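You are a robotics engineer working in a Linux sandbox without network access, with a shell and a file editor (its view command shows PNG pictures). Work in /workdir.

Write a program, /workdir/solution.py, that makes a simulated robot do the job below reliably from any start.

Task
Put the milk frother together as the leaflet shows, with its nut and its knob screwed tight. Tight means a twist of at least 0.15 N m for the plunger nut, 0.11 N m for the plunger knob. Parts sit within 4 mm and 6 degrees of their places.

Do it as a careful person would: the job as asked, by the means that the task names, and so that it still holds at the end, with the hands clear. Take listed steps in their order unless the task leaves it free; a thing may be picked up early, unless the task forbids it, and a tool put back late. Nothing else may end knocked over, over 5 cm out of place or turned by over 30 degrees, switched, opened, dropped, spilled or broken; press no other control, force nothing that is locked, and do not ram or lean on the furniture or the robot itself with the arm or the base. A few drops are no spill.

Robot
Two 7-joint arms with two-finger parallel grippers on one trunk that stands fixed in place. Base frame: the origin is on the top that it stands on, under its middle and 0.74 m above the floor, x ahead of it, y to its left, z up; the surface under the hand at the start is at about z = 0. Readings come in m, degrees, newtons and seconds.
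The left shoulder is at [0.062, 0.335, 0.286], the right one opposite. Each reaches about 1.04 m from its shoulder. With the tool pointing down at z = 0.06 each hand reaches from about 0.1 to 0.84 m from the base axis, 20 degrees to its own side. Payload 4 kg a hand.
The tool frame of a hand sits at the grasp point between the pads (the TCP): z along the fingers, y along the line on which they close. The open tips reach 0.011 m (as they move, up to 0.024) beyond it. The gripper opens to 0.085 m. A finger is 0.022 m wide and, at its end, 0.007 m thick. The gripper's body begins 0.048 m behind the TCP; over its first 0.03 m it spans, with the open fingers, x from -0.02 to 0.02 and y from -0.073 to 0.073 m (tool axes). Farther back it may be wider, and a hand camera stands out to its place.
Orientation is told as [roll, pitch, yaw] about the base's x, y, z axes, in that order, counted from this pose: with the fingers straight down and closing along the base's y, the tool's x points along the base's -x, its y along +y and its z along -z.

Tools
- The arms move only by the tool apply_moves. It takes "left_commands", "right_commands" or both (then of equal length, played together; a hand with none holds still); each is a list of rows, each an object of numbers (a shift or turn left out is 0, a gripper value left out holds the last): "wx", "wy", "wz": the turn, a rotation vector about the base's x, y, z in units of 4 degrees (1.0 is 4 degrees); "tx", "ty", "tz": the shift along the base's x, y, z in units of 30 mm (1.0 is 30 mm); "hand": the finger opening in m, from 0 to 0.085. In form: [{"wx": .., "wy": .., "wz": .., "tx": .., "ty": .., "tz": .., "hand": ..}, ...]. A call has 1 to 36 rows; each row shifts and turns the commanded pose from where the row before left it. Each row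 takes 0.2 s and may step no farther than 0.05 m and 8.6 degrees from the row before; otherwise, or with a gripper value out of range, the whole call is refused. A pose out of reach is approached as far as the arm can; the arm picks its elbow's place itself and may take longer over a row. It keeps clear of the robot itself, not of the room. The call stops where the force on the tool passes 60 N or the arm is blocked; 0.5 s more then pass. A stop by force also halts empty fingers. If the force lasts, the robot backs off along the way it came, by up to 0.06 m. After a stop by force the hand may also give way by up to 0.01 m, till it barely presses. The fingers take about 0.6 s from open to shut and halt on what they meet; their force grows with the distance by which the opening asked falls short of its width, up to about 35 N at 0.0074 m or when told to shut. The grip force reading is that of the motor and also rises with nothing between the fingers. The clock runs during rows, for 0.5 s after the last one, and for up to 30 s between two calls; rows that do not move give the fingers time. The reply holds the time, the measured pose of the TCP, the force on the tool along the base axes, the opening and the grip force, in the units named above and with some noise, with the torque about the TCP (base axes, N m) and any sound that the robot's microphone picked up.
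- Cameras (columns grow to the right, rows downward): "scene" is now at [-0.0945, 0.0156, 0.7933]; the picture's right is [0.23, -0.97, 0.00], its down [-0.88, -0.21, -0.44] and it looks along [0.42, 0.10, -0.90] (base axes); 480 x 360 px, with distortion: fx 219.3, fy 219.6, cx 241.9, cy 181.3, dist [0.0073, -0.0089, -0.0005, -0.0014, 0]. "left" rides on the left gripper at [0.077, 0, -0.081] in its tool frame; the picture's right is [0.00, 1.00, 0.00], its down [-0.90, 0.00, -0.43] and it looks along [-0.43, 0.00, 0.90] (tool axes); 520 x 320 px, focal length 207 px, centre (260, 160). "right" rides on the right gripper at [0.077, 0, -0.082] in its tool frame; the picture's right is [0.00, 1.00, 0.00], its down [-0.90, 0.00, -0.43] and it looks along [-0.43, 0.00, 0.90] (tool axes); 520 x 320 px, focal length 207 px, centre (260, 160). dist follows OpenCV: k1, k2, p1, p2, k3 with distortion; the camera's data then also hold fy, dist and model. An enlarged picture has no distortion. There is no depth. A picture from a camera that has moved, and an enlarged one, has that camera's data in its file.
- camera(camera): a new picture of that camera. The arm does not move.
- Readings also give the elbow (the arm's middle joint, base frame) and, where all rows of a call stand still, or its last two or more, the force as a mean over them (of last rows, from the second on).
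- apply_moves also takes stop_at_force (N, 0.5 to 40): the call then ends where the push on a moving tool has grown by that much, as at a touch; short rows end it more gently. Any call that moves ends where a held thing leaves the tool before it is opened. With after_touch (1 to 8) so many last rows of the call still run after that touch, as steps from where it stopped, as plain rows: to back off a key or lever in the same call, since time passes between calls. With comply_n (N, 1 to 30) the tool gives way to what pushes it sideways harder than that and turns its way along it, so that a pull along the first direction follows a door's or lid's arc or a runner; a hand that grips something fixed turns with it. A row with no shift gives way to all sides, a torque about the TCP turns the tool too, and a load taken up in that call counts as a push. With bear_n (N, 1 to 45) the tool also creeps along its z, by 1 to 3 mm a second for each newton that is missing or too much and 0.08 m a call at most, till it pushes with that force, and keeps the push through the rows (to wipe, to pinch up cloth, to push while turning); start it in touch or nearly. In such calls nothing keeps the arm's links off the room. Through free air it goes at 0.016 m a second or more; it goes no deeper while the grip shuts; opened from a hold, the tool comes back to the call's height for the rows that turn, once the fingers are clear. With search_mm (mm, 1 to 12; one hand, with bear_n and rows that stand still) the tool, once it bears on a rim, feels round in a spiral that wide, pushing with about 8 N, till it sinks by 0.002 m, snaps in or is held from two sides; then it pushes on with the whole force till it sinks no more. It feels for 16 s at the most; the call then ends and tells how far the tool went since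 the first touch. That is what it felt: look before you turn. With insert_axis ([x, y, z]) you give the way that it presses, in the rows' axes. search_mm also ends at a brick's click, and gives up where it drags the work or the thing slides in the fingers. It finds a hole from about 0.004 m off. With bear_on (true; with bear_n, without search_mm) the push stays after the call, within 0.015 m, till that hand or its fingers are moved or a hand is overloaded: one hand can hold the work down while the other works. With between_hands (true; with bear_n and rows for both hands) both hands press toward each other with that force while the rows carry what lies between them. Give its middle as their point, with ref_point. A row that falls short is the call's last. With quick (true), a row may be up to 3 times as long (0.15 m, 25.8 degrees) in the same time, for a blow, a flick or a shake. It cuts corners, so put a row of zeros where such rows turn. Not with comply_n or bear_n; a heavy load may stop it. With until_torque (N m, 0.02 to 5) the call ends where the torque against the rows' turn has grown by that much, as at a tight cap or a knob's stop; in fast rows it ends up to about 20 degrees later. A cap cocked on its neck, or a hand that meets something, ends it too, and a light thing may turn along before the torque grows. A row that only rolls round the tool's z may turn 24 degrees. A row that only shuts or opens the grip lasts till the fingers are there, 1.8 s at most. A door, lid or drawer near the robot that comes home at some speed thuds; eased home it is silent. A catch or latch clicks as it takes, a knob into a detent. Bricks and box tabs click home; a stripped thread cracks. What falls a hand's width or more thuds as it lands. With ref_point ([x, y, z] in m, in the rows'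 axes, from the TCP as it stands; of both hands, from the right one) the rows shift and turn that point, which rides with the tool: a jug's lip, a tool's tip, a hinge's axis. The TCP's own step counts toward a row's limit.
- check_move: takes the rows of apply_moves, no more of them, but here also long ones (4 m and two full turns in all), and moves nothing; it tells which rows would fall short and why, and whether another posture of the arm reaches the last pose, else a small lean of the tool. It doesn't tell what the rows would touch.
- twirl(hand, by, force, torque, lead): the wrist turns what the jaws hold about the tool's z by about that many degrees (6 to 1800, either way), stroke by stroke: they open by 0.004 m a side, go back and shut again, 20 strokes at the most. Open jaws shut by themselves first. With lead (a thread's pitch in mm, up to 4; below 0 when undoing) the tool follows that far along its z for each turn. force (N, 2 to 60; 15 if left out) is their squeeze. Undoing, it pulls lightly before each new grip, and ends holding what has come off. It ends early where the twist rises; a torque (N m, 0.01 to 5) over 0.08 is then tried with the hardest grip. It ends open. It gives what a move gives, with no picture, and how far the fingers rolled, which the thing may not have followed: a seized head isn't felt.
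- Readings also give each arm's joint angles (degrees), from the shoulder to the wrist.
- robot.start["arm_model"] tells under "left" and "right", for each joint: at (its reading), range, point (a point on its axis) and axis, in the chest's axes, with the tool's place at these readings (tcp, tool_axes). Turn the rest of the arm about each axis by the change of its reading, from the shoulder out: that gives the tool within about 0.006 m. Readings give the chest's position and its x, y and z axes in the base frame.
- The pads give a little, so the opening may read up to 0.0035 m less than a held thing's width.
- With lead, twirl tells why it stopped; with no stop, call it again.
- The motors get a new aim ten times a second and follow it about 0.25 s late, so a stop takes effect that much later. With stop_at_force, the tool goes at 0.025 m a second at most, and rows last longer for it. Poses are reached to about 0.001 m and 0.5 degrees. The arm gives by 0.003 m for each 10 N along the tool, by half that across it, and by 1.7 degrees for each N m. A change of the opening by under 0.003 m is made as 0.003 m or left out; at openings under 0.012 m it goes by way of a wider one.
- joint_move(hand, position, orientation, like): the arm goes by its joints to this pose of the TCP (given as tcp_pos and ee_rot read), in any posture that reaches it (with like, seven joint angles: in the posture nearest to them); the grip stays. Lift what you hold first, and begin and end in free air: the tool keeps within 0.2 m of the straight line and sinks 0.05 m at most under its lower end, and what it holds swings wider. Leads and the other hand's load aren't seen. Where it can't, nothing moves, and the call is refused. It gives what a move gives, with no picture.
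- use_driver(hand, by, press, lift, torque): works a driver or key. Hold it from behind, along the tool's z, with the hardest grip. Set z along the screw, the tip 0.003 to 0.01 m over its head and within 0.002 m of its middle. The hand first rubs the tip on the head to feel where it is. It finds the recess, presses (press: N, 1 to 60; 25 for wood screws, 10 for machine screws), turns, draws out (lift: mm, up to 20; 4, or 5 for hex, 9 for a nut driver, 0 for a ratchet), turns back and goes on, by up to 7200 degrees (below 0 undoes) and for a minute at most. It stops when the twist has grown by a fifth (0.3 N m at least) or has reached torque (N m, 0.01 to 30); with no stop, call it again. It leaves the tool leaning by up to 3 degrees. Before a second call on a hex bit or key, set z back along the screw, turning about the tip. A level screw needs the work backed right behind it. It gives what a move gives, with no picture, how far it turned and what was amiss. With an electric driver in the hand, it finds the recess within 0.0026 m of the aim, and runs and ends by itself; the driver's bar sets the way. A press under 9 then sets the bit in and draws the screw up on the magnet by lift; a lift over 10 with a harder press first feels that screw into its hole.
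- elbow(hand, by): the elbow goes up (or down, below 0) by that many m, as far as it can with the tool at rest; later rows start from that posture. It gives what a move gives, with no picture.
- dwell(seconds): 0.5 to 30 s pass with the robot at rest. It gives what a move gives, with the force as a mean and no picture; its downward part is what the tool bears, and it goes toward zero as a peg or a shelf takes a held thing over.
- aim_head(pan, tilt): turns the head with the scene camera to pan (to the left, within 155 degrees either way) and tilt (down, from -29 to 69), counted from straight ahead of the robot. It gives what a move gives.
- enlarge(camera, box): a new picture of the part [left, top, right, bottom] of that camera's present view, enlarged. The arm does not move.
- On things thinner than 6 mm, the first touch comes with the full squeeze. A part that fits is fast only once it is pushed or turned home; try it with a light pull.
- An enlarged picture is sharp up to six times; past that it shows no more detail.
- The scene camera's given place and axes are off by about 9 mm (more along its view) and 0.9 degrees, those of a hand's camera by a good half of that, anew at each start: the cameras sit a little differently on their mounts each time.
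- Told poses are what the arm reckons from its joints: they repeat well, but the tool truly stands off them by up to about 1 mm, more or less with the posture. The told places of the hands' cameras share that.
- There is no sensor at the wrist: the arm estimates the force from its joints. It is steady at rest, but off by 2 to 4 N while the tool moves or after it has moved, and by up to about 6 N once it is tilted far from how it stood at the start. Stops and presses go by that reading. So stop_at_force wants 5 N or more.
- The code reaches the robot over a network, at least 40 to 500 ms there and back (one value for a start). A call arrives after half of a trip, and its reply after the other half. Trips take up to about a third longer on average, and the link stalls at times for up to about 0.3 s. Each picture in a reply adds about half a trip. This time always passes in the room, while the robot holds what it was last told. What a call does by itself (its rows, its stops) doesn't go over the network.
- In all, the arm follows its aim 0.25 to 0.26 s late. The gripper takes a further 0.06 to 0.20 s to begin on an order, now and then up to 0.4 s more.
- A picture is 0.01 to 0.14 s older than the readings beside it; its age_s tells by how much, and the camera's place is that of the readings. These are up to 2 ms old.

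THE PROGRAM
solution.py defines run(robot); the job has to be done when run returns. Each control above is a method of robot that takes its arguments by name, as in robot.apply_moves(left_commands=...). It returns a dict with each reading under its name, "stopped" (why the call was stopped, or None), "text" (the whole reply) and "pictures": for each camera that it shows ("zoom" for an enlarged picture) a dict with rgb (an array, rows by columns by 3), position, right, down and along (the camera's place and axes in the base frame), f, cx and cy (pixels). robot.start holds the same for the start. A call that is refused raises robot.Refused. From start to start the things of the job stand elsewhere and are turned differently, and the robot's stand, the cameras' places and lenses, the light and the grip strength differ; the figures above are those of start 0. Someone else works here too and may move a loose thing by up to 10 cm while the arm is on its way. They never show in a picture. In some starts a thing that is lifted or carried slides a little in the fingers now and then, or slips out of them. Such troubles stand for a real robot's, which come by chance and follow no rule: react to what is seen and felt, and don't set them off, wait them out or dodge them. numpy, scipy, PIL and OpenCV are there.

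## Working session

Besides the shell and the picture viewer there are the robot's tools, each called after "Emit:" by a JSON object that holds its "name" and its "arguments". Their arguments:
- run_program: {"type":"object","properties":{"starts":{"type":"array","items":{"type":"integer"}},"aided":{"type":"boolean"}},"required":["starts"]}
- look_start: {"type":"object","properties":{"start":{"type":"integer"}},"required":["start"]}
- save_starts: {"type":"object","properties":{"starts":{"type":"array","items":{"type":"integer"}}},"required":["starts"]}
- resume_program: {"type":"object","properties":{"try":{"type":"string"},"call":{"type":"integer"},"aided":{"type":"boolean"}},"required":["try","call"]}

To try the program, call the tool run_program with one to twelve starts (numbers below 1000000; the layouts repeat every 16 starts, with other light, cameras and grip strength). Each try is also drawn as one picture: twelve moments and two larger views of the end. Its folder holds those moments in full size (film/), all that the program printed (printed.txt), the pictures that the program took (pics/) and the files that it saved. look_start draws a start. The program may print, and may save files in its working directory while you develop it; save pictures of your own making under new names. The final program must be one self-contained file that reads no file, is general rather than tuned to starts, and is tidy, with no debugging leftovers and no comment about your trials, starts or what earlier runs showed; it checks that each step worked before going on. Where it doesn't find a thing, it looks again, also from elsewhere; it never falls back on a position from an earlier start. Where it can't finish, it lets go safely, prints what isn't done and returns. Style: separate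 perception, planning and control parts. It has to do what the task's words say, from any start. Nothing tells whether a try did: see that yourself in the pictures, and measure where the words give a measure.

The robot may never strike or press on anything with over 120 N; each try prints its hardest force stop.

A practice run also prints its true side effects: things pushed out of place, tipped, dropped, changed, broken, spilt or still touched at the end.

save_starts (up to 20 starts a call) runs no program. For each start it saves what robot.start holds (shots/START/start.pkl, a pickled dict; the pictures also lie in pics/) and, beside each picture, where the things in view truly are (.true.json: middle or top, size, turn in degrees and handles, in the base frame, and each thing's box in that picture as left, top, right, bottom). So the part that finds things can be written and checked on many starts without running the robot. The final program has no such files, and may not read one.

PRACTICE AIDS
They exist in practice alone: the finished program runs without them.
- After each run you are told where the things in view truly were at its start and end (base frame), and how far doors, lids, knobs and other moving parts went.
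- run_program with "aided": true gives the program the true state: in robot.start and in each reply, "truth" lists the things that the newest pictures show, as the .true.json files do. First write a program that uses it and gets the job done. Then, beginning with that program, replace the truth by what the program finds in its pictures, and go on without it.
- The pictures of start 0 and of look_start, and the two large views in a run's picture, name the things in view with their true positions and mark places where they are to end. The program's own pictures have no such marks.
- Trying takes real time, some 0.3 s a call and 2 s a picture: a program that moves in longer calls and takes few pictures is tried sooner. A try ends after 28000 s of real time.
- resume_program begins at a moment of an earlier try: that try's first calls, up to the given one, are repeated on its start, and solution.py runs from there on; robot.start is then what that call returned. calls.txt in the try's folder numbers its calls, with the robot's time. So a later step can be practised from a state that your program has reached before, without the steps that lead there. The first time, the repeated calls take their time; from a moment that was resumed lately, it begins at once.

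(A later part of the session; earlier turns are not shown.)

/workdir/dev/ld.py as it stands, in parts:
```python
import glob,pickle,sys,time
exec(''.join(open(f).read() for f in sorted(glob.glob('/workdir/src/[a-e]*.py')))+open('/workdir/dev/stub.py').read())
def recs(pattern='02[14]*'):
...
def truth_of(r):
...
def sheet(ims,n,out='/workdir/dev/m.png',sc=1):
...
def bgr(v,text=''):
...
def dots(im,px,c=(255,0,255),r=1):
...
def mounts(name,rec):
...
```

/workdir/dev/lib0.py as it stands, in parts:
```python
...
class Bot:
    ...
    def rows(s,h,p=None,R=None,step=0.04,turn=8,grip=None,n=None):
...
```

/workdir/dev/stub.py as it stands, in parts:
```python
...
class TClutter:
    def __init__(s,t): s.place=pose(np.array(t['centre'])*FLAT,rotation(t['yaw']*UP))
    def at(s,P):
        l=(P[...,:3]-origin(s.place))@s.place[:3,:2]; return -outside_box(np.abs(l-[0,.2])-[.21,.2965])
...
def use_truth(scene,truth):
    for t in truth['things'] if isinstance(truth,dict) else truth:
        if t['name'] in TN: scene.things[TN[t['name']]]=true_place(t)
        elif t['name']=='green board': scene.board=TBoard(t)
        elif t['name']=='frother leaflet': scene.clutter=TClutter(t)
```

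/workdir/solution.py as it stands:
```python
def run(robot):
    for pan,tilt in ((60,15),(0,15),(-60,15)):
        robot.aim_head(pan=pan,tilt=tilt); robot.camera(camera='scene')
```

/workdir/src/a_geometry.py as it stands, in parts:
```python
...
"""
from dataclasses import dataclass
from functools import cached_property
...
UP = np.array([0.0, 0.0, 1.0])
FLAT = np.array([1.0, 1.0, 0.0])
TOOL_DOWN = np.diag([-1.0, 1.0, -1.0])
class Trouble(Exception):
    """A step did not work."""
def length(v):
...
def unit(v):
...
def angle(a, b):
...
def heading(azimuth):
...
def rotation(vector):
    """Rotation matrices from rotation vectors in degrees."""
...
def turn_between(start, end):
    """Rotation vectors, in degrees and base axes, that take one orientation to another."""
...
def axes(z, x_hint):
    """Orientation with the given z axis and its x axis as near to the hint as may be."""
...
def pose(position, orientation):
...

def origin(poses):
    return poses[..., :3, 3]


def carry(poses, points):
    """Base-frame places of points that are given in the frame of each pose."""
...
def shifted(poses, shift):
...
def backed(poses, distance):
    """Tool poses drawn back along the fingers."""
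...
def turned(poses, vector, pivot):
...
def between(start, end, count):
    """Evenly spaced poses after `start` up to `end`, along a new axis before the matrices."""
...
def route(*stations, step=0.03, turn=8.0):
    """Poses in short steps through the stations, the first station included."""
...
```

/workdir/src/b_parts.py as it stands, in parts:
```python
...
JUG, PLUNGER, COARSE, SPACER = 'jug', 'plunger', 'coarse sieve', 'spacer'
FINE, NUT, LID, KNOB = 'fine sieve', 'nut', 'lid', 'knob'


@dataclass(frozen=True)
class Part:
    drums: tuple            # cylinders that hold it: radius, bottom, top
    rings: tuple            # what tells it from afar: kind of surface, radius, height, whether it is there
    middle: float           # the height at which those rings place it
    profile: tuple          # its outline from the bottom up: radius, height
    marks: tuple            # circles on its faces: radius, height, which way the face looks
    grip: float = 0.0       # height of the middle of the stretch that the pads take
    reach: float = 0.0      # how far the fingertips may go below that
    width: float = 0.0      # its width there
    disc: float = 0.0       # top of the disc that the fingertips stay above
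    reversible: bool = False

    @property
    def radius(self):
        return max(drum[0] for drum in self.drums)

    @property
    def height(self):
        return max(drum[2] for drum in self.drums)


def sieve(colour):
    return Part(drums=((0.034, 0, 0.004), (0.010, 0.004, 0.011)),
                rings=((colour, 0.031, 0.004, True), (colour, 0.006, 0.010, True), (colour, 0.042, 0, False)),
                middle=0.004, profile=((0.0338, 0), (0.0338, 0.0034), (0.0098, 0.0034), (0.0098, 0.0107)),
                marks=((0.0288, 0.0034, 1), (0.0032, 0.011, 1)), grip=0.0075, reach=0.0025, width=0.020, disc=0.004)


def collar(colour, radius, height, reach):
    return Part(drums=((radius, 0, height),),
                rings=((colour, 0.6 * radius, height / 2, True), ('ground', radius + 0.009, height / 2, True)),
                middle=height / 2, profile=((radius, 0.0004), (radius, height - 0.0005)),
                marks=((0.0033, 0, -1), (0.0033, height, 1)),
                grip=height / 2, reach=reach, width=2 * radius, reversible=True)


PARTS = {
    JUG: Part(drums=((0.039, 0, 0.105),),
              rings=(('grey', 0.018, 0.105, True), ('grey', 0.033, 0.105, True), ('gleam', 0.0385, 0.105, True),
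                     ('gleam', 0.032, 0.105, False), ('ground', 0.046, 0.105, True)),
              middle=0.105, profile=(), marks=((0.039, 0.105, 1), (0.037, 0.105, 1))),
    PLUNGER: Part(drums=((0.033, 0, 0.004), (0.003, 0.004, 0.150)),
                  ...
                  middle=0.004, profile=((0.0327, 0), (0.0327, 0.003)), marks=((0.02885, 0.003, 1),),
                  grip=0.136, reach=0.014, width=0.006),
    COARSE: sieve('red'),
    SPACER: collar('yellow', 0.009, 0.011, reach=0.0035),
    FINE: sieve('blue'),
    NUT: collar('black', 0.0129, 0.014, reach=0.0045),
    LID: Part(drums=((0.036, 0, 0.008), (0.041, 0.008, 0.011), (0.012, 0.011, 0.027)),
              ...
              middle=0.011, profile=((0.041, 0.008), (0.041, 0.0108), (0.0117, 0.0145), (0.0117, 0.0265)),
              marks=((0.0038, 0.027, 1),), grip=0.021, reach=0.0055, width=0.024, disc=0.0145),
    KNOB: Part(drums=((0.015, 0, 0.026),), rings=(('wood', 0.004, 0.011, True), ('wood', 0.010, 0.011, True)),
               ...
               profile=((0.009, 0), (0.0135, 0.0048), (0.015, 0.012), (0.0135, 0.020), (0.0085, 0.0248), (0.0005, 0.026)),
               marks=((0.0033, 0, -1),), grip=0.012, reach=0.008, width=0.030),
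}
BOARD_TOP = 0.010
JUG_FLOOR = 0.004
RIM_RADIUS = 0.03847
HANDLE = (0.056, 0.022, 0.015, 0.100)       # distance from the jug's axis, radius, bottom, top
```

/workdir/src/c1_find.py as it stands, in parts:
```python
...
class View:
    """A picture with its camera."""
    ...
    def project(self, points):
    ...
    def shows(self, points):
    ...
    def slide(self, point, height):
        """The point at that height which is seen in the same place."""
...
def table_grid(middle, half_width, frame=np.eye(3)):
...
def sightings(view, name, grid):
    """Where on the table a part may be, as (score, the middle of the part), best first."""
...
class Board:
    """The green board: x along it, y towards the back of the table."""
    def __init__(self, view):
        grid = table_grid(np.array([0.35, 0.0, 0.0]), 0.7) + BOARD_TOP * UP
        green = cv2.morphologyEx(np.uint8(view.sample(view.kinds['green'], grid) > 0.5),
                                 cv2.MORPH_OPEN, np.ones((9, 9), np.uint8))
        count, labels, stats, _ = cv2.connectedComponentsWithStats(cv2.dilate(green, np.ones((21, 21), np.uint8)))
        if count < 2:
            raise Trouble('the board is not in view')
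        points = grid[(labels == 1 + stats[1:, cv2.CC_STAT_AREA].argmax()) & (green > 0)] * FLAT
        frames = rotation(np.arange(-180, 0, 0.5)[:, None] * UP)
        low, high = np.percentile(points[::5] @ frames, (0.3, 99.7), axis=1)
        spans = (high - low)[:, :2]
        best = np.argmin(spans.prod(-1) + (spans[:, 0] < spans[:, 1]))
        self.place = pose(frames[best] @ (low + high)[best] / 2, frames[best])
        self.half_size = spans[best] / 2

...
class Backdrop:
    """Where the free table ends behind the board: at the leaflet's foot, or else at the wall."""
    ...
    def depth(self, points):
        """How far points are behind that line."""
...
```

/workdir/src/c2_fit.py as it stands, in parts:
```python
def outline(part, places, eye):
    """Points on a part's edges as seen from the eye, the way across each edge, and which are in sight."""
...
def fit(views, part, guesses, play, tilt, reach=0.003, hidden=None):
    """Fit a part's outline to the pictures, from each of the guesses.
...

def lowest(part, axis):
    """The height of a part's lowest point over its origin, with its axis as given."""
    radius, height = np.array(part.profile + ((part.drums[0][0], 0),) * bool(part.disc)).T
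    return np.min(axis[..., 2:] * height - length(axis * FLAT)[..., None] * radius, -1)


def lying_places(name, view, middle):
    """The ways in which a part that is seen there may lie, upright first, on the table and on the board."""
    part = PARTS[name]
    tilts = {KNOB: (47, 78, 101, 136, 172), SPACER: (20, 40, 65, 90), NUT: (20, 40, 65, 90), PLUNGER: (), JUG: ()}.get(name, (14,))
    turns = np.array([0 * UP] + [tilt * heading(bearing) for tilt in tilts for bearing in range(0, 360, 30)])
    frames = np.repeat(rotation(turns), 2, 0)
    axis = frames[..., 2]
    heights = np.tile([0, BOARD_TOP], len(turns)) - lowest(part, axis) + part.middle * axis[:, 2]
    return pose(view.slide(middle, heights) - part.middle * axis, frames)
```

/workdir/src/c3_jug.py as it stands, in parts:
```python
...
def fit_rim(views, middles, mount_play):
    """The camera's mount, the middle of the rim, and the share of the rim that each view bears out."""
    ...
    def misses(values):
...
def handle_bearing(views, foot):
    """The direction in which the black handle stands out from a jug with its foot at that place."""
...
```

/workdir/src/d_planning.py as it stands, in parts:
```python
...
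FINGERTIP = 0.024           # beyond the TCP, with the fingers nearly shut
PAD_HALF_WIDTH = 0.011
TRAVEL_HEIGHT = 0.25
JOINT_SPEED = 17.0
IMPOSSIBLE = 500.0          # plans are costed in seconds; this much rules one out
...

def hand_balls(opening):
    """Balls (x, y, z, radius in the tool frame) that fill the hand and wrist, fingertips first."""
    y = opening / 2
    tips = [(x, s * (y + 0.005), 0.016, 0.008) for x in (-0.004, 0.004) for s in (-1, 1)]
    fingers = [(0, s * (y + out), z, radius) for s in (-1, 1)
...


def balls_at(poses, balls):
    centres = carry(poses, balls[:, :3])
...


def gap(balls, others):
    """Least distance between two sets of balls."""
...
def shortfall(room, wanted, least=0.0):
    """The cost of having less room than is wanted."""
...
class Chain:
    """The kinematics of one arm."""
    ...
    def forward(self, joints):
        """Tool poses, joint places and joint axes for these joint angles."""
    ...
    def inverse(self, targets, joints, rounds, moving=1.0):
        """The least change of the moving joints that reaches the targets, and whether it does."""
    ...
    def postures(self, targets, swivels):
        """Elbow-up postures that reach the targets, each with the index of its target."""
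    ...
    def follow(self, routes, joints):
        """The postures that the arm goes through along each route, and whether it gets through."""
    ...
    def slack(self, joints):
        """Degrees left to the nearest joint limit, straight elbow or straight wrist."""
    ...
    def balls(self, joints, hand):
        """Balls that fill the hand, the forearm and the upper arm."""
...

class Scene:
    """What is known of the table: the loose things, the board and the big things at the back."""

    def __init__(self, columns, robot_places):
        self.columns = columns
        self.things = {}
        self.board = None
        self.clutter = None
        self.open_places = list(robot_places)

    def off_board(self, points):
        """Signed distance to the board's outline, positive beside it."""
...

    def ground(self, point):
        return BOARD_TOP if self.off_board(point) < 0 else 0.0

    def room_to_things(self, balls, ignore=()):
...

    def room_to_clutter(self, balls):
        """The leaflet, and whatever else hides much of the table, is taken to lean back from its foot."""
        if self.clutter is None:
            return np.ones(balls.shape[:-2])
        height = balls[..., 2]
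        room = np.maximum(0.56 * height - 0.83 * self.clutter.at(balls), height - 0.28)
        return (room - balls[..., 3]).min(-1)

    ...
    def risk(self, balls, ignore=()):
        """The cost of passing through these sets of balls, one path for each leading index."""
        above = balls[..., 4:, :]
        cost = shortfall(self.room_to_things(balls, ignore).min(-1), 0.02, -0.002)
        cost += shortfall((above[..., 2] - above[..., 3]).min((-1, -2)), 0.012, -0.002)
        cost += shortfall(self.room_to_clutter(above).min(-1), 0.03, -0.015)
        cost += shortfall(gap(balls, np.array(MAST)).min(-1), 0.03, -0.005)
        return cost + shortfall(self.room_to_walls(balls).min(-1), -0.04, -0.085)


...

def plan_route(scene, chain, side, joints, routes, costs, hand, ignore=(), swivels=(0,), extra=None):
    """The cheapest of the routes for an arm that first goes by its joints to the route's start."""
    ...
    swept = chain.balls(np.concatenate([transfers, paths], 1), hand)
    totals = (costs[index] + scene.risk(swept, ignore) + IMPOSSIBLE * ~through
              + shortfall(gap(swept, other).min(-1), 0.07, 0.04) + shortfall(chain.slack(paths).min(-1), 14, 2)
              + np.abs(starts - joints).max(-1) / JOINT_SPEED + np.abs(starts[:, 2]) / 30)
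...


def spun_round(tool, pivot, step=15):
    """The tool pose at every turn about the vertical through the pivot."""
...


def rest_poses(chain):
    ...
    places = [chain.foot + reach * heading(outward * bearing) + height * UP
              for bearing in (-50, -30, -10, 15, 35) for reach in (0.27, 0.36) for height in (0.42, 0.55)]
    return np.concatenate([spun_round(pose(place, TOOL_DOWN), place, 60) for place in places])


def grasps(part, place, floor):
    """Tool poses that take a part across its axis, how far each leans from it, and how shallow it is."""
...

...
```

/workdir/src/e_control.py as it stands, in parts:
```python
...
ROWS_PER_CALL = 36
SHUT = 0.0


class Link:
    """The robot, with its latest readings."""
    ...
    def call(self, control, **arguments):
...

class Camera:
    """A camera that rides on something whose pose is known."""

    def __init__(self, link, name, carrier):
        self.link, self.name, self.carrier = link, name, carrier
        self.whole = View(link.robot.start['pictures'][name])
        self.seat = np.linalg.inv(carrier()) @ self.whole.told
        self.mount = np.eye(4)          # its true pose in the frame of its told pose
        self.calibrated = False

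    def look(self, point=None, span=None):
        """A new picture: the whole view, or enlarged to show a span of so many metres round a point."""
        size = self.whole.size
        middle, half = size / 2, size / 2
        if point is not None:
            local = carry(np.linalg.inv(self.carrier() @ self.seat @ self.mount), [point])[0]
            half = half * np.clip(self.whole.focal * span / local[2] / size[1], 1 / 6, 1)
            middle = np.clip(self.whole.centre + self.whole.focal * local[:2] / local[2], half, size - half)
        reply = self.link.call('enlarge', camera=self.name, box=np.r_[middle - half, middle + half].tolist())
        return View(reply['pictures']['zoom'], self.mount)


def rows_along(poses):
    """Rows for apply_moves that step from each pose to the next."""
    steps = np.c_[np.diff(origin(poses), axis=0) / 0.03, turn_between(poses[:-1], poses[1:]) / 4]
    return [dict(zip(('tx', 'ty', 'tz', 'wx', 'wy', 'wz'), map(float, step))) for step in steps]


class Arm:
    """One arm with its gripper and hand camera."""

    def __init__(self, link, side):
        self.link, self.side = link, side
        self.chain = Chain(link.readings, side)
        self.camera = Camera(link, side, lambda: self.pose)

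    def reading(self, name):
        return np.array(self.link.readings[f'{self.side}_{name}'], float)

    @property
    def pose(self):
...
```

```bash
cd /workdir; python - <<'E'
p='/workdir/src/d_planning.py'; s=open(p).read()
s=s.replace("""TRAVEL_HEIGHT = 0.25
""","""TRAVEL_HEIGHT = 0.24
CEILING = 0.775             # shelves may hang above this
""")
s=s.replace('''def hand_balls(opening):
    """Balls (x, y, z, radius in the tool frame) that fill the hand and wrist, fingertips first."""''','''def hand_balls(opening):
    """Balls (x, y, z, radius in the tool frame) that fill the hand and wrist."""''')
s=s.replace('''def balls_at(poses, balls):''','''def rolling(balls):
    """Balls that cover these at any roll of the tool."""
    off_axis = balls[length(balls[:, :2]) > 0.04]
    return np.concatenate([balls] + [balls_at(pose(0 * UP, rotation(roll * UP)), off_axis) for roll in range(60, 360, 60)])


def part_balls(name, place):
    """Small balls on the outside of a part."""
    points = [radius * heading(bearing) + height * UP
              for radius, bottom, top in PARTS[name].drums for height in np.arange(bottom, top, 0.05)
              for bearing in np.arange(0, 360, 45 if radius > 0.02 else 120)]
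    return np.c_[carry(place, points), np.full(len(points), 0.002)]


def balls_at(poses, balls):''')
s=s.replace("self.clutter = None","self.backdrop = None").replace("if self.clutter is None","if self.backdrop is None").replace("self.clutter.at(balls)","self.backdrop.depth(balls)").replace("room_to_clutter","room_to_backdrop")
s=s.replace("""        above = balls[..., 4:, :]
""","""        bulk = balls[..., balls.reshape(-1, *balls.shape[-2:])[0, :, 3] > 0.01, :]
""").replace("""        cost += shortfall((above[..., 2] - above[..., 3]).min((-1, -2)), 0.012, -0.002)
        cost += shortfall(self.room_to_backdrop(above).min(-1), 0.03, -0.015)
""","""        cost += shortfall((bulk[..., 2] - bulk[..., 3] - self.ground(bulk[..., :3])).min((-1, -2)), 0.008, -0.004)
        cost += shortfall(CEILING - (bulk[..., 2] + bulk[..., 3]).max((-1, -2)), 0.012)
        cost += shortfall(self.room_to_backdrop(bulk).min(-1), 0.03, -0.015)
""")
s=s.replace("""    def ground(self, point):
        return BOARD_TOP if self.off_board(point) < 0 else 0.0
""","""    def ground(self, points):
        return BOARD_TOP * (self.off_board(points) < 0)
""")
s=s.replace("""    totals = (costs[index] + scene.risk(swept, ignore) + IMPOSSIBLE * ~through
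""","""    on_the_way = swept[:, :transfers.shape[1]]
    totals = (costs[index] + scene.risk(swept, ignore) + IMPOSSIBLE * ~through
              + shortfall(scene.room_to_things(on_the_way).min(-1), 0.025, 0.005)
""")
s=s.replace("for height in (0.42, 0.55)]","for height in (0.3, 0.38)]")
open(p,'w').write(s)
p='/workdir/dev/stub.py'; s=open(p).read()
s=s.replace("def at(s,P)","def depth(s,P)").replace("scene.clutter","scene.backdrop"); open(p,'w').write(s)
E
cat > src/c4_places.py <<'E'
def lying_place(view, name, middle):
    """How a part lies that is seen at that place, and how well the picture bears that out."""
    part = PARTS[name]
    for _ in range(2):
        guesses = lying_places(name, view, middle)
        places, scores = fit([view], part, guesses, (0.003, 0.003, 0.002), 12)
        scores = scores - 0.03 * (angle(places[:, :3, 2], UP) > 3) * (name == KNOB)
        place = places[np.argmax(scores)]
        middle = carry(place, [part.middle * UP])[0]
    if part.reversible and place[2, 2] < 0:
        place = turned(place, 180 * place[:3, 0], middle)
    if angle(place[:3, 2], UP) < 2.5:
        ground = BOARD_TOP * (origin(place)[2] > BOARD_TOP / 2)
        if abs(origin(place)[2] - ground) < 0.004:
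            place = upright(view.slide(middle, ground + part.middle) - part.middle * UP)
    return place, scores.max()


def behind_fingers(tool, opening, eye):
    """A test of which points the fingers hide from the eye."""
    def hidden(points):
        local = (points - origin(tool)) @ tool[:3, :3]
        way = unit((eye - points) @ tool[:3, :3])
        x, y, z = np.moveaxis(local[..., None, :] + np.arange(0, 0.06, 0.003)[:, None] * way[..., None, :], -1, 0)
        half_width = np.where(z > -0.012, PAD_HALF_WIDTH + 0.0015, 0.022)
        return ((np.abs(x) < half_width) & (np.abs(y) > opening / 2 - 0.0008) & (z < FINGERTIP + 0.001)).any(-1)
    return hidden


def held_place(view, part, place, tool, opening, pivot):
    """Where a held part is that may have slid or swung about the pivot, and how sure that is."""
    x, y, z = tool[:3, :3].T
    swings = turned(place, np.array([0, -3, 3, -8, 8, -16, 16, -30, 30])[:, None] * y, pivot)
    slides = np.array([across * x + along * z for across in (0, -0.004, 0.004) for along in (0, -0.003, 0.004)])
    guesses = shifted(swings[:, None], slides).reshape(-1, 4, 4)
    places, scores = fit([view], part, guesses, (0.002,) * 3, 6, 0.0025, behind_fingers(tool, opening, view.eye))
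    best = np.argmax(scores - 0.0005 * angle(places[:, :3, 2], place[:3, 2]))
    return places[best], scores[best]


def standing_place(views, part, foot, across, along, hidden=None):
    """Where an upright part is that may be so far from `foot` across and along its axis, and how sure that is."""
    sideways, upward = (np.arange(-spread, spread + 1e-6, 0.002) for spread in (across, along))
    guesses = upright(foot + np.array([(x, y, z) for x in sideways for y in sideways for z in upward]))
    play = np.clip((across, across, along), 0.0001, 0.002)
    places, scores = fit(views, part, guesses, play, 0.3, 0.0015, hidden)
    return origin(places[np.argmax(scores)]), scores.max()


E
python - <<'E'
p='/workdir/src/a_geometry.py'; s=open(p).read()
s=s.replace('''def origin(poses):''','''def upright(position):
    return pose(position, np.eye(3))


def origin(poses):''')
open(p,'w').write(s)
p='/workdir/src/b_parts.py'; s=open(p).read()
s=s.replace("BOARD_TOP = 0.010\n","""ROD_END = Part(drums=((0.003, 0.138, 0.150),), rings=(), middle=0.150,
               profile=((0.0031, 0.138), (0.0031, 0.1488), (0.002, 0.150)), marks=())
ROD_LENGTH = 0.150
SEATS = {COARSE: 0.004, SPACER: 0.015, FINE: 0.026, NUT: 0.037, LID: 0.093, KNOB: 0.139}     # up the plunger
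NUT_THREAD = 0.006          # how far above its seat the nut meets its thread
BOARD_TOP = 0.010
""")
open(p,'w').write(s)
E
cat > /tmp/t8.py <<'E'
exec(open('/workdir/dev/ld.py').read())
def show(v,part,place,text,hidden=None,z=1):
    im=cv2.resize(bgr(v,''),None,fx=z,fy=z,interpolation=cv2.INTER_CUBIC); P,N,s=outline(part,place[None],v.eye); 
    if hidden: s=s&~hidden(P)
    dots(im,(v.project(P[s])+.5)*z-.5,r=.8); c=(v.project(carry(place,[part.middle*UP])[0])*z).astype(int)
    im=np.pad(im,((150,150),(150,150),(0,0)))[c[1]:c[1]+300,c[0]:c[0]+300].copy(); cv2.putText(im,text,(3,14),0,.45,(0,255,255),1); return im
ims=[]
for name,rec in recs():
    M=mounts(name,rec)
    for i,r in enumerate(rec):
        if r['cam'] not in M: continue
        v=View(r['picture'],M[r['cam']]); sc=truth_of(r); t=time.time()
        if r['tag'].startswith('held'):
            n=r['tag'][5:]; part=PARTS[n]; tp=sc.things[n]; T=r['tool']
            pl,s=held_place(v,part,tp,T,part.width,origin(T)+.02*T[:3,2]); H=np.linalg.inv(T)@pl
            print(name,n,'%.2f'%s,((origin(pl)-origin(tp))*1e3).round(1),'tilt %.1f'%angle(pl[:3,2],UP),'hold',(carry(H,[part.grip*UP])*1e3).round(1),'%.1fs'%(time.time()-t))
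            ims.append(show(v,part,pl,name[-2:]+' %.2f'%s,behind_fingers(T,part.width,v.eye)))
        if r['tag']=='tip':
            tp=origin(sc.things[PLUNGER]); p,s=standing_place([v],ROD_END,tp,.004,0)
            w=View(rec[i+1]['picture'],M[r['cam']]); pl,s2=lying_place(w,PLUNGER,tp+.004*UP)
            print(name,'tip %.2f'%s,((p-tp)*1e3).round(1),'wheel',((origin(pl)-tp)*1e3).round(1),'%.1fs'%(time.time()-t)); ims.append(show(v,ROD_END,upright(p),name[-2:]+' %.2f'%s,z=2.5))
        if r['tag']=='close nut':
            tp=origin(sc.things[NUT]); pl,s=lying_place(v,NUT,sightings(v,NUT,table_grid(tp,.06))[0][1]); print(name,'nut',s,angle(pl[:3,2],UP))
sheet(ims,6)
E
python /tmp/t8.py
```

```text
021_start16 tip 0.61 [ 0.8 -1.2 -0. ] wheel [ 0.4 -1.2  0. ] 0.1s
021_start16 nut 0.5691771969262789 34.760331352316854
021_start17 tip 0.57 [ 0.6 -0.6  0. ] wheel [ 0.3 -1.3  0. ] 0.1s
021_start17 nut 0.6394900437594029 0.00011459665254114654
021_start25 tip 0.40 [ 1.1 -0.1  0. ] wheel [1.  0.3 0. ] 0.1s
021_start25 nut 0.5756566842096247 88.7108264968758
021_start29 tip 0.41 [ 0.8 -0.1  0. ] wheel [1.1 0.2 0. ] 0.1s
024_start21 tip 0.57 [ 0.4 -1.1  0. ] wheel [ 0.1 -1.5  0. ] 0.1s
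024_start22 tip 0.47 [ 0.4  0.9 -0. ] wheel [0.5 0.6 0. ] 0.1s
024_start23 tip 0.50 [ 0.7 -0.1 -0. ] wheel [ 0.3 -0.3  0. ] 0.1s
024_start24 tip 0.62 [-0.  -0.4  0. ] wheel [-0.2  0.   0. ] 0.1s
024_start26 tip 0.59 [ 0.6 -0.9  0. ] wheel [ 1.1 -0.8  0. ] 0.1s
024_start26 coarse sieve 0.57 [-0.6 -0.8 -0.6] tilt 0.2 hold [[-0.4 -0.3 22.4]] 0.5s
024_start26 spacer 0.69 [-0.5 -1.  -0.5] tilt 0.5 hold [[-0.8 -0.3 21.3]] 0.3s
024_start26 fine sieve 0.58 [-0.6 -0.7 -0.2] tilt 0.7 hold [[-1.2 -0.  22.9]] 0.7s
024_start26 nut 0.5761858710489298 0.00011459665254114654
024_start26 nut 0.61 [-0.9 -0.9  0.6] tilt 3.6 hold [[-0.7 -0.2 19.3]] 0.5s
024_start26 knob 0.77 [-1.2 -1.7 -0.7] tilt 0.7 hold [[-1.8  0.1 15.5]] 0.8s
024_start27 tip 0.71 [ 0.2 -0.7 -0. ] wheel [ 0.3 -0.3  0. ] 0.1s
024_start28 tip 0.60 [ 0.2 -0.2 -0. ] wheel [0.  0.3 0. ] 0.1s
024_start29 tip 0.53 [ 0.4 -0.  -0. ] wheel [0.8 0.  0. ] 0.1s
024_start29 coarse sieve 0.61 [ 1.5  1.  -1. ] tilt 0.6 hold [[ 3.8  0.1 24.7]] 0.7s
024_start29 spacer 0.73 [ 0.6  0.7 -1.4] tilt 0.8 hold [[ 8.  -0.4 22.8]] 0.4s
024_start29 fine sieve 0.61 [ 0.5  0.4 -0.9] tilt 1.4 hold [[ 6.8 -0.4 25.1]] 0.6s
024_start29 nut 0.6346032707780547 0.00011459665254114654
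024_start29 nut 0.65 [ 0.7 -0.2 -0. ] tilt 0.9 hold [[-0.  -0.2 19. ]] 0.4s
024_start29 lid 0.57 [ 0.6 -0.2 -0.2] tilt 0.4 hold [[-1.3  0.3 19.6]] 0.5s
```

View /workdir/dev/m.png

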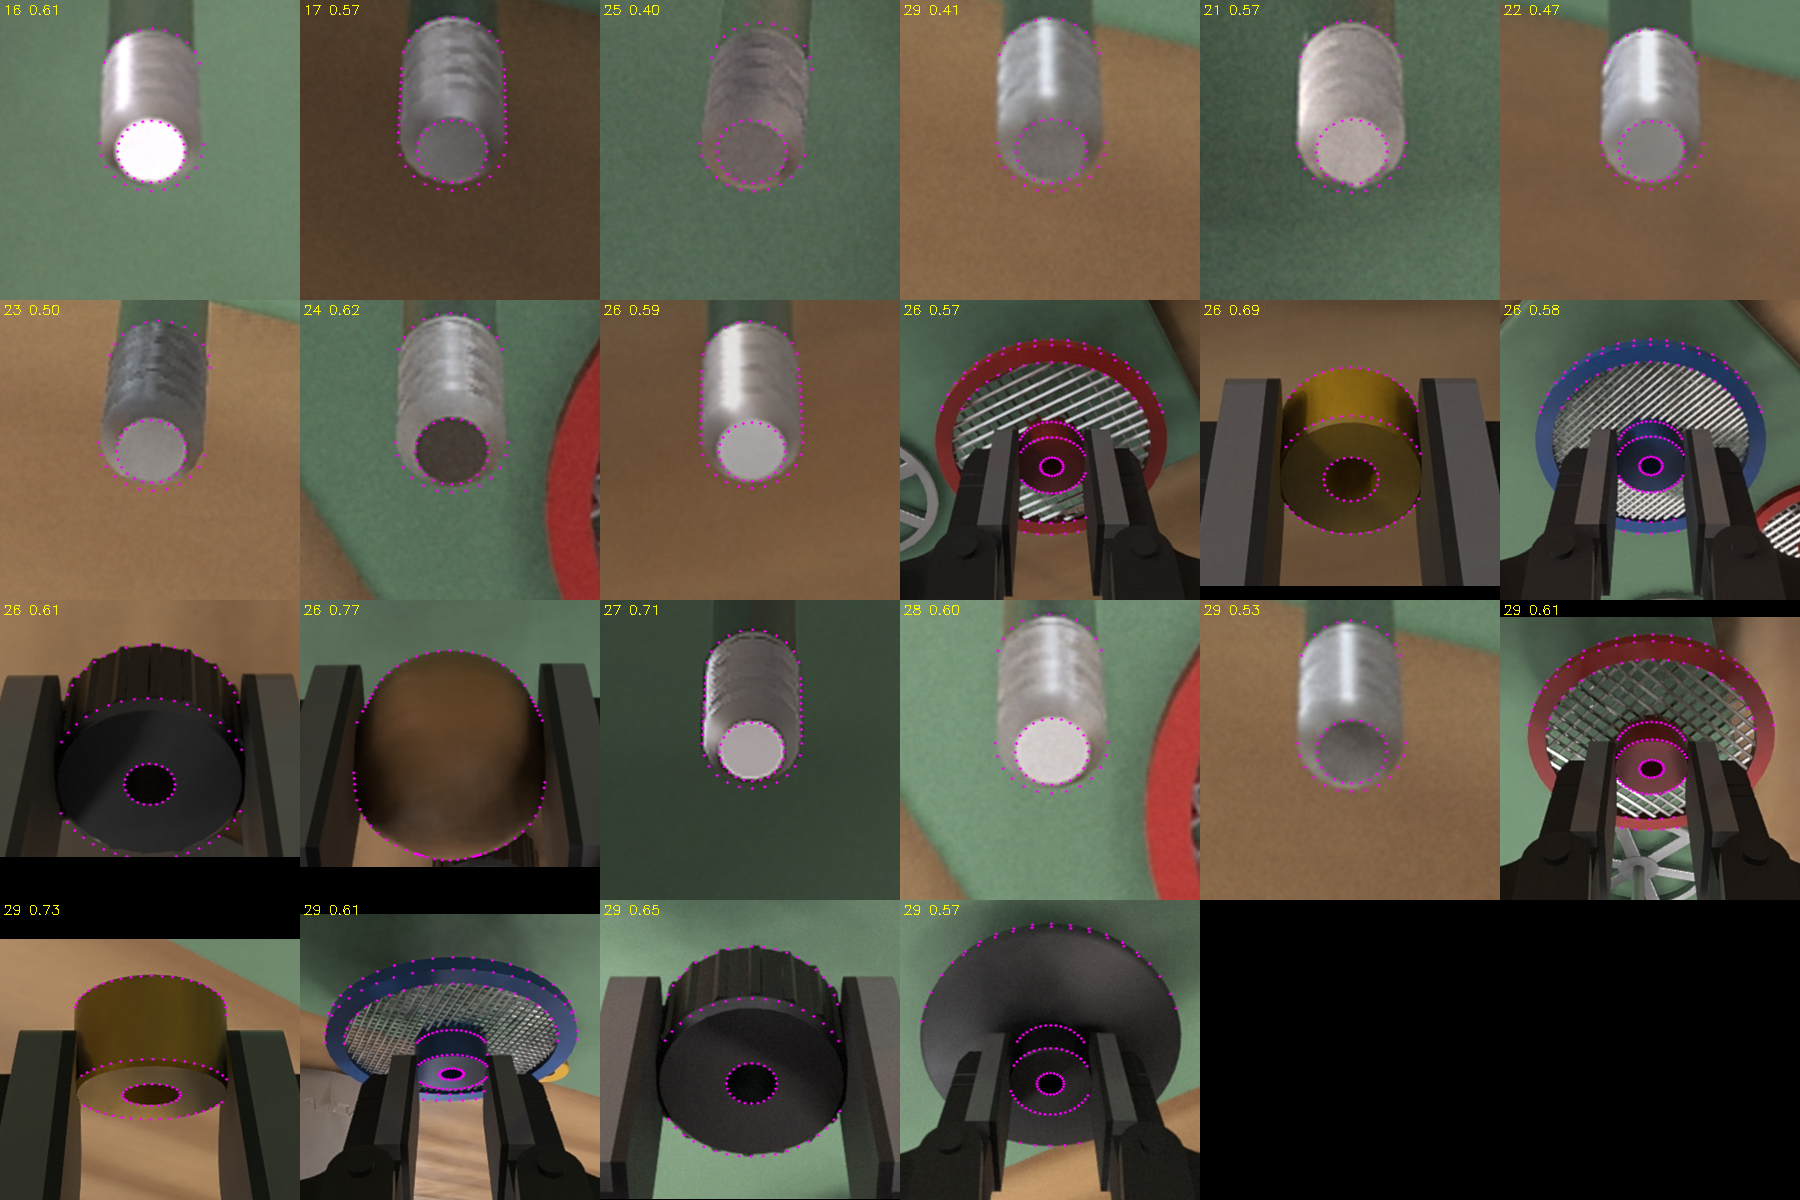

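```bash
cd /workdir; python - <<'E'
p='/workdir/src/b_parts.py'; s=open(p).read()
s=s.replace("FINE, NUT, LID, KNOB = 'fine sieve', 'nut', 'lid', 'knob'","FINE, NUT, LID, KNOB = 'fine sieve', 'nut', 'lid', 'knob'\nLOADED = 'plunger with its sieves'")
s=s.replace("def collar(colour, radius, height, reach):","def collar(colour, radius, height, chamfer, reach):")
s=s.replace("""middle=height / 2, profile=((radius, 0.0004), (radius, height - 0.0005)),
""","""middle=height / 2,
                profile=((radius - chamfer, 0), (radius, chamfer), (radius, height - chamfer), (radius - chamfer, height)),
""")
s=s.replace("collar('yellow', 0.009, 0.011, reach","collar('yellow', 0.009, 0.011, chamfer=0.0006, reach").replace("collar('black', 0.0129, 0.014, reach","collar('black', 0.0128, 0.014, chamfer=0.001, reach")
s=s.replace("""    COARSE: sieve('red'),
""","""    LOADED: Part(drums=((0.034, 0, 0.030), (0.013, 0.030, 0.057), (0.003, 0.057, 0.150)),
                 rings=(('blue', 0.031, 0.029, True), ('blue', 0.042, 0.029, False), ('blue', 0.006, 0.029, False)),
                 middle=0.029, profile=((0.0338, 0.026), (0.0338, 0.0294)), marks=((0.0288, 0.0294, 1),),
                 grip=0.136, reach=0.014, width=0.006),
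    COARSE: sieve('red'),
""")
s=s.replace("profile=((0.0031, 0.138), (0.0031, 0.1488), (0.002, 0.150))","profile=((0.003, 0.138), (0.003, 0.148), (0.002, 0.150))")
s=s.replace("RIM_RADIUS = 0.03847\n","RIM_RADIUS = 0.03847\nRIM_HEIGHT = 0.105\n")
open(p,'w').write(s)

p='/workdir/src/c2_fit.py'; s=open(p).read()
i=s.index("def lowest(")
s=s[:i]+'''def lowest(part, axis):
    """The height of a part's lowest point over its origin, with its axis as given."""
    radius, height = np.array(part.profile + ((part.drums[0][0], 0),) * (part.radius > 0.02)).T
    return np.min(axis[..., 2:] * height - length(axis * FLAT)[..., None] * radius, -1)


def ways_to_lie(name, view, middle):
    """The ways in which a part that is seen there may lie, on the table and on the board."""
    part = PARTS[name]
    turns = np.array([0 * UP] + [tilt * heading(bearing) for tilt in part.tilts for bearing in range(0, 360, 30)])
    frames = np.repeat(rotation(turns), 2, 0)
    axis = frames[..., 2]
    heights = np.tile([0, BOARD_TOP], len(turns)) - lowest(part, axis) + part.middle * axis[:, 2]
    return pose(view.slide(middle, heights) - part.middle * axis, frames)


'''
open(p,'w').write(s)
p='/workdir/src/b_parts.py'; s=open(p).read()
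s=s.replace("    reversible: bool = False\n","    tilts: tuple = ()       # at which it may come to rest, other than upright\n    reversible: bool = False\n")
s=s.replace("width=0.020, disc=0.004)","width=0.020, disc=0.004,\n                tilts=(14,))").replace("width=2 * radius, reversible=True","width=2 * radius, tilts=(20, 40, 65, 90), reversible=True")
s=s.replace("width=0.024, disc=0.0145)","width=0.024, disc=0.0145, tilts=(14,))").replace("grip=0.012, reach=0.008, width=0.030)","grip=0.012, reach=0.008, width=0.030, tilts=(47, 78, 101, 136, 172))")
open(p,'w').write(s)

p='/workdir/src/c4_places.py'; s=open(p).read()
s=s.replace("lying_places(","ways_to_lie(")
i=s.index("def held_place"); j=s.index("def standing_place")
s=s[:i]+'''def behind_wall(jug, eye):
    """A test of which points in the jug its wall hides from the eye."""
    def hidden(points):
        share = (jug[2] + RIM_HEIGHT - eye[2]) / (points[..., 2:] - eye[2])
        return (length((eye + share * (points - eye) - jug) * FLAT) > RIM_RADIUS - 0.002) & (share[..., 0] < 1)
    return hidden


def held_place(view, part, place, tool, opening):
    """Where a held part is that may have slid or swung between the pads, and how sure that is."""
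    x, y, z = tool[:3, :3].T
    slides = np.array([across * x + along * z for across in (0, -0.004, 0.004) for along in (0, -0.003, 0.004)])
    hidden, found = behind_fingers(tool, opening, view.eye), []
    for swings, tilt, doubt in (([0], 0.2, 0), ([0, -3, 3, -8, 8, -16, 16, -30, 30], 6, 0.04)):
        swung = turned(place, np.outer(swings, y), carry(place, [part.grip * UP])[0])
        guesses = shifted(swung[:, None], slides).reshape(-1, 4, 4)
        places, scores = fit([view], part, guesses, (0.002,) * 3, tilt, 0.0025, hidden)
        found.append((places[np.argmax(scores)], scores.max() - doubt))
    return max(found, key=lambda result: result[1])


'''+s[j:]
open(p,'w').write(s)

p='/workdir/src/d_planning.py'; s=open(p).read()
i=s.index("def plan_route"); j=s.index("def spun_round")
tail=s[j:]; s=s[:i]
s=s.replace('''class Scene:
    """What is known of the table: the loose things, the board and the big things at the back."""

    def __init__(self, columns, robot_places):
        self.columns = columns
''','''class Scene:
    """What is known of the table: the loose things, the board and the big things at the back."""

    def __init__(self, robot_places):
''')
s=s.replace('''@dataclass
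class Plan:
    side: str
    choice: int             # which of the routes offered
    route: np.ndarray
    joints: np.ndarray      # the postures along it
''','''@dataclass
class Plan:
    side: str
    stations: np.ndarray    # the poses that the tool goes through
    joints: np.ndarray      # the posture at the first of them
''')
s+='''class Planner:
    """Chooses where and how the arms go, from their present postures."""

    def __init__(self, scene, arms):
        self.scene, self.arms = scene, arms

    def other(self, side):
        return self.arms['left' if side == 'right' else 'right']

    def cheapest(self, sides, stations, costs, hand, ignore=(), swivels=(0,), extra=None):
        """The best of many routes, for one of these arms that goes by its joints to the route's start."""
        stations = np.stack(np.broadcast_arrays(*stations)).reshape(len(stations), -1, 4, 4)
        if stations.shape[1] == 0:
            return None
        routes = route(*stations)
        balls = balls_at(routes, hand)
        costs = np.ravel(costs) + self.scene.risk(balls, ignore)
        plans = []
        for side in sides:
            chain, joints, column = self.arms[side].chain, self.arms[side].joints, self.other(side).chain.column
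            rough = (costs + shortfall(gap(balls, chain.column).min(-1), 0.06, 0.025)
                     + shortfall(gap(balls, column).min(-1), 0.09, 0.04))
            short = np.argsort(rough)[:min(150, np.sum(rough < IMPOSSIBLE))]
            starts, index = chain.postures(routes[short, 0], swivels) if len(short) else ([], [])
            if not len(index):
                continue
            index = short[index]
            paths, through = chain.follow(routes[index], starts)
            transfers = joints + np.linspace(0, 1, 10)[1:, None] * (starts - joints)[:, None]
            swept = chain.balls(np.concatenate([transfers, paths], 1), hand)
            totals = (rough[index] + self.scene.risk(swept, ignore) + IMPOSSIBLE * ~through
                      + shortfall(self.scene.room_to_things(swept[:, :9]).min(-1), 0.025, 0.005)
                      + shortfall(gap(swept, column).min(-1), 0.07, 0.04)
                      + shortfall(chain.slack(paths).min(-1), 14, 2)
                      + np.abs(starts - joints).max(-1) / JOINT_SPEED + np.abs(starts[:, 2]) / 30
                      + (0 if extra is None else extra(swept)))
            best = np.argmin(totals)
            plans.append(Plan(side, stations[:, index[best]], starts[best], swept[best].reshape(-1, 4), totals[best]))
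        return min((plan for plan in plans if plan.cost < IMPOSSIBLE), key=lambda plan: plan.cost, default=None)

    def rest(self, side, avoid):
        """A place, high up and near the arm's own foot, where it waits clear of the given balls."""
        foot, hand = self.arms[side].chain.foot, hand_balls(self.arms[side].opening)
        places = np.array([foot + reach * heading(np.sign(foot[1]) * bearing) + height * UP
                           for bearing in (-50, -30, -10, 15, 35) for reach in (0.27, 0.36) for height in (0.3, 0.38)])
        poses, there = spun_round(pose(places, TOOL_DOWN), places, 60), self.other(side).balls()
        return self.cheapest([side], [poses], shortfall(gap(balls_at(poses, hand), avoid), 0.15, 0.03), hand,
                             extra=lambda swept: (shortfall(gap(swept[:, -1], avoid), 0.08, 0.01)
                                                  + shortfall(gap(swept, there).min(-1), 0.05, 0.0)))

    def look(self, sides, point, height):
        """A pose at that height from which the hand's camera looks down on a point."""
        tools = np.stack([aimed(pose(point, TOOL_DOWN), point, (ahead, 0, height - point[2]))
                          for ahead in (0.05, -0.02, -0.1)])
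        return self.cheapest(sides, [spun_round(tools, point, 30)], np.tile([0, 1, 5], 12), hand_balls(0.085))

    def calibration(self, side):
        """Poses from which the hand's camera sees the jug's rim from several sides and distances."""
        rim = origin(self.scene.things[JUG]) + RIM_HEIGHT * UP
        stations = [spun_round(aimed(pose(rim, rotation(yaw * UP) @ TOOL_DOWN), rim, spot), rim)
                    for yaw, *spot in ((0, 0.04, 0, 0.185), (30, 0.06, 0, 0.1), (80, 0.04, 0.07, 0.1),
                                       (130, 0.04, -0.07, 0.1), (170, 0.04, 0, 0.155))]
        return self.cheapest([side], stations, 0, hand_balls(0.085))

    def pick(self, sides, name, place, roll=False):
        """Stations: above the part, ready to take it, at it."""
        part = PARTS[name]
        tools, lean, shallow = grasps(part, place, self.scene.ground(origin(place)))
        ready, hand = backed(tools, READY), hand_balls(part.width + FINGER_ROOM)
        costs = lean / 3 + 1000 * shallow + 15 * (lean > part.lean)
        allowed = lean <= (0 if roll else 180)
        return self.cheapest(sides, [poses[allowed] for poses in (raised(ready, name), ready, tools)], costs[allowed],
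                             rolling(hand) if roll else hand, (name, PLUNGER) if name == LOADED else (name,))

    def free_spots(self):
        """Places on the board, with how much room each has, the roomiest first."""
        spots = carry(self.scene.board.place, [(along, across, BOARD_TOP) for along in np.linspace(-0.18, 0.18, 10)
                                               for across in (-0.055, 0, 0.055)])
        room = self.scene.room_to_things(np.c_[spots + 0.005 * UP, np.zeros(len(spots))][:, None], (LOADED,))
        order = np.argsort(-room)
        return spots[order], room[order]

    def set_down(self, side, name, grasp, spots):
        """Stations: above a spot, the held part on it as upright as the hand allows, the hand drawn back."""
        part, tool = PARTS[name], np.linalg.inv(grasp)
        tilts = np.array([tilt for tilt in (0, 10, 20, 30, 60, 90) if tilt <= angle(tool[:3, 2], -UP)])
        frames = rotation(tilts[:, None] * unit(np.cross(UP, tool[:3, 2])))
        places = pose(spots[:, None] - lowest(part, frames[..., 2])[:, None] * UP, frames)
        tools = spun_round(places @ tool, origin(places), 20)
        costs = tilts * (1 + (tilts > 25)) + IMPOSSIBLE * (angle(tools[..., :3, 2], -UP) > 66)
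        return self.cheapest([side], [raised(tools, name), tools, raised(backed(tools, READY), name)], costs,
                             held_balls(name, grasp), (name,))

    def fitting(self, side, name, grasp):
        """Stations: where the camera sees past the held part to the jug, the part over its place, the part in it."""
        jug = origin(self.scene.things[JUG])
        if name in (PLUNGER, LOADED):
            mouth, spot, depth = jug + RIM_HEIGHT * UP, (0.05, 0.08, 0.2), RIM_HEIGHT - JUG_FLOOR
        else:
            mouth, spot, depth = jug + (JUG_FLOOR + ROD_LENGTH) * UP, ROD_IN_VIEW, 0.005 if name == KNOB else 0.06
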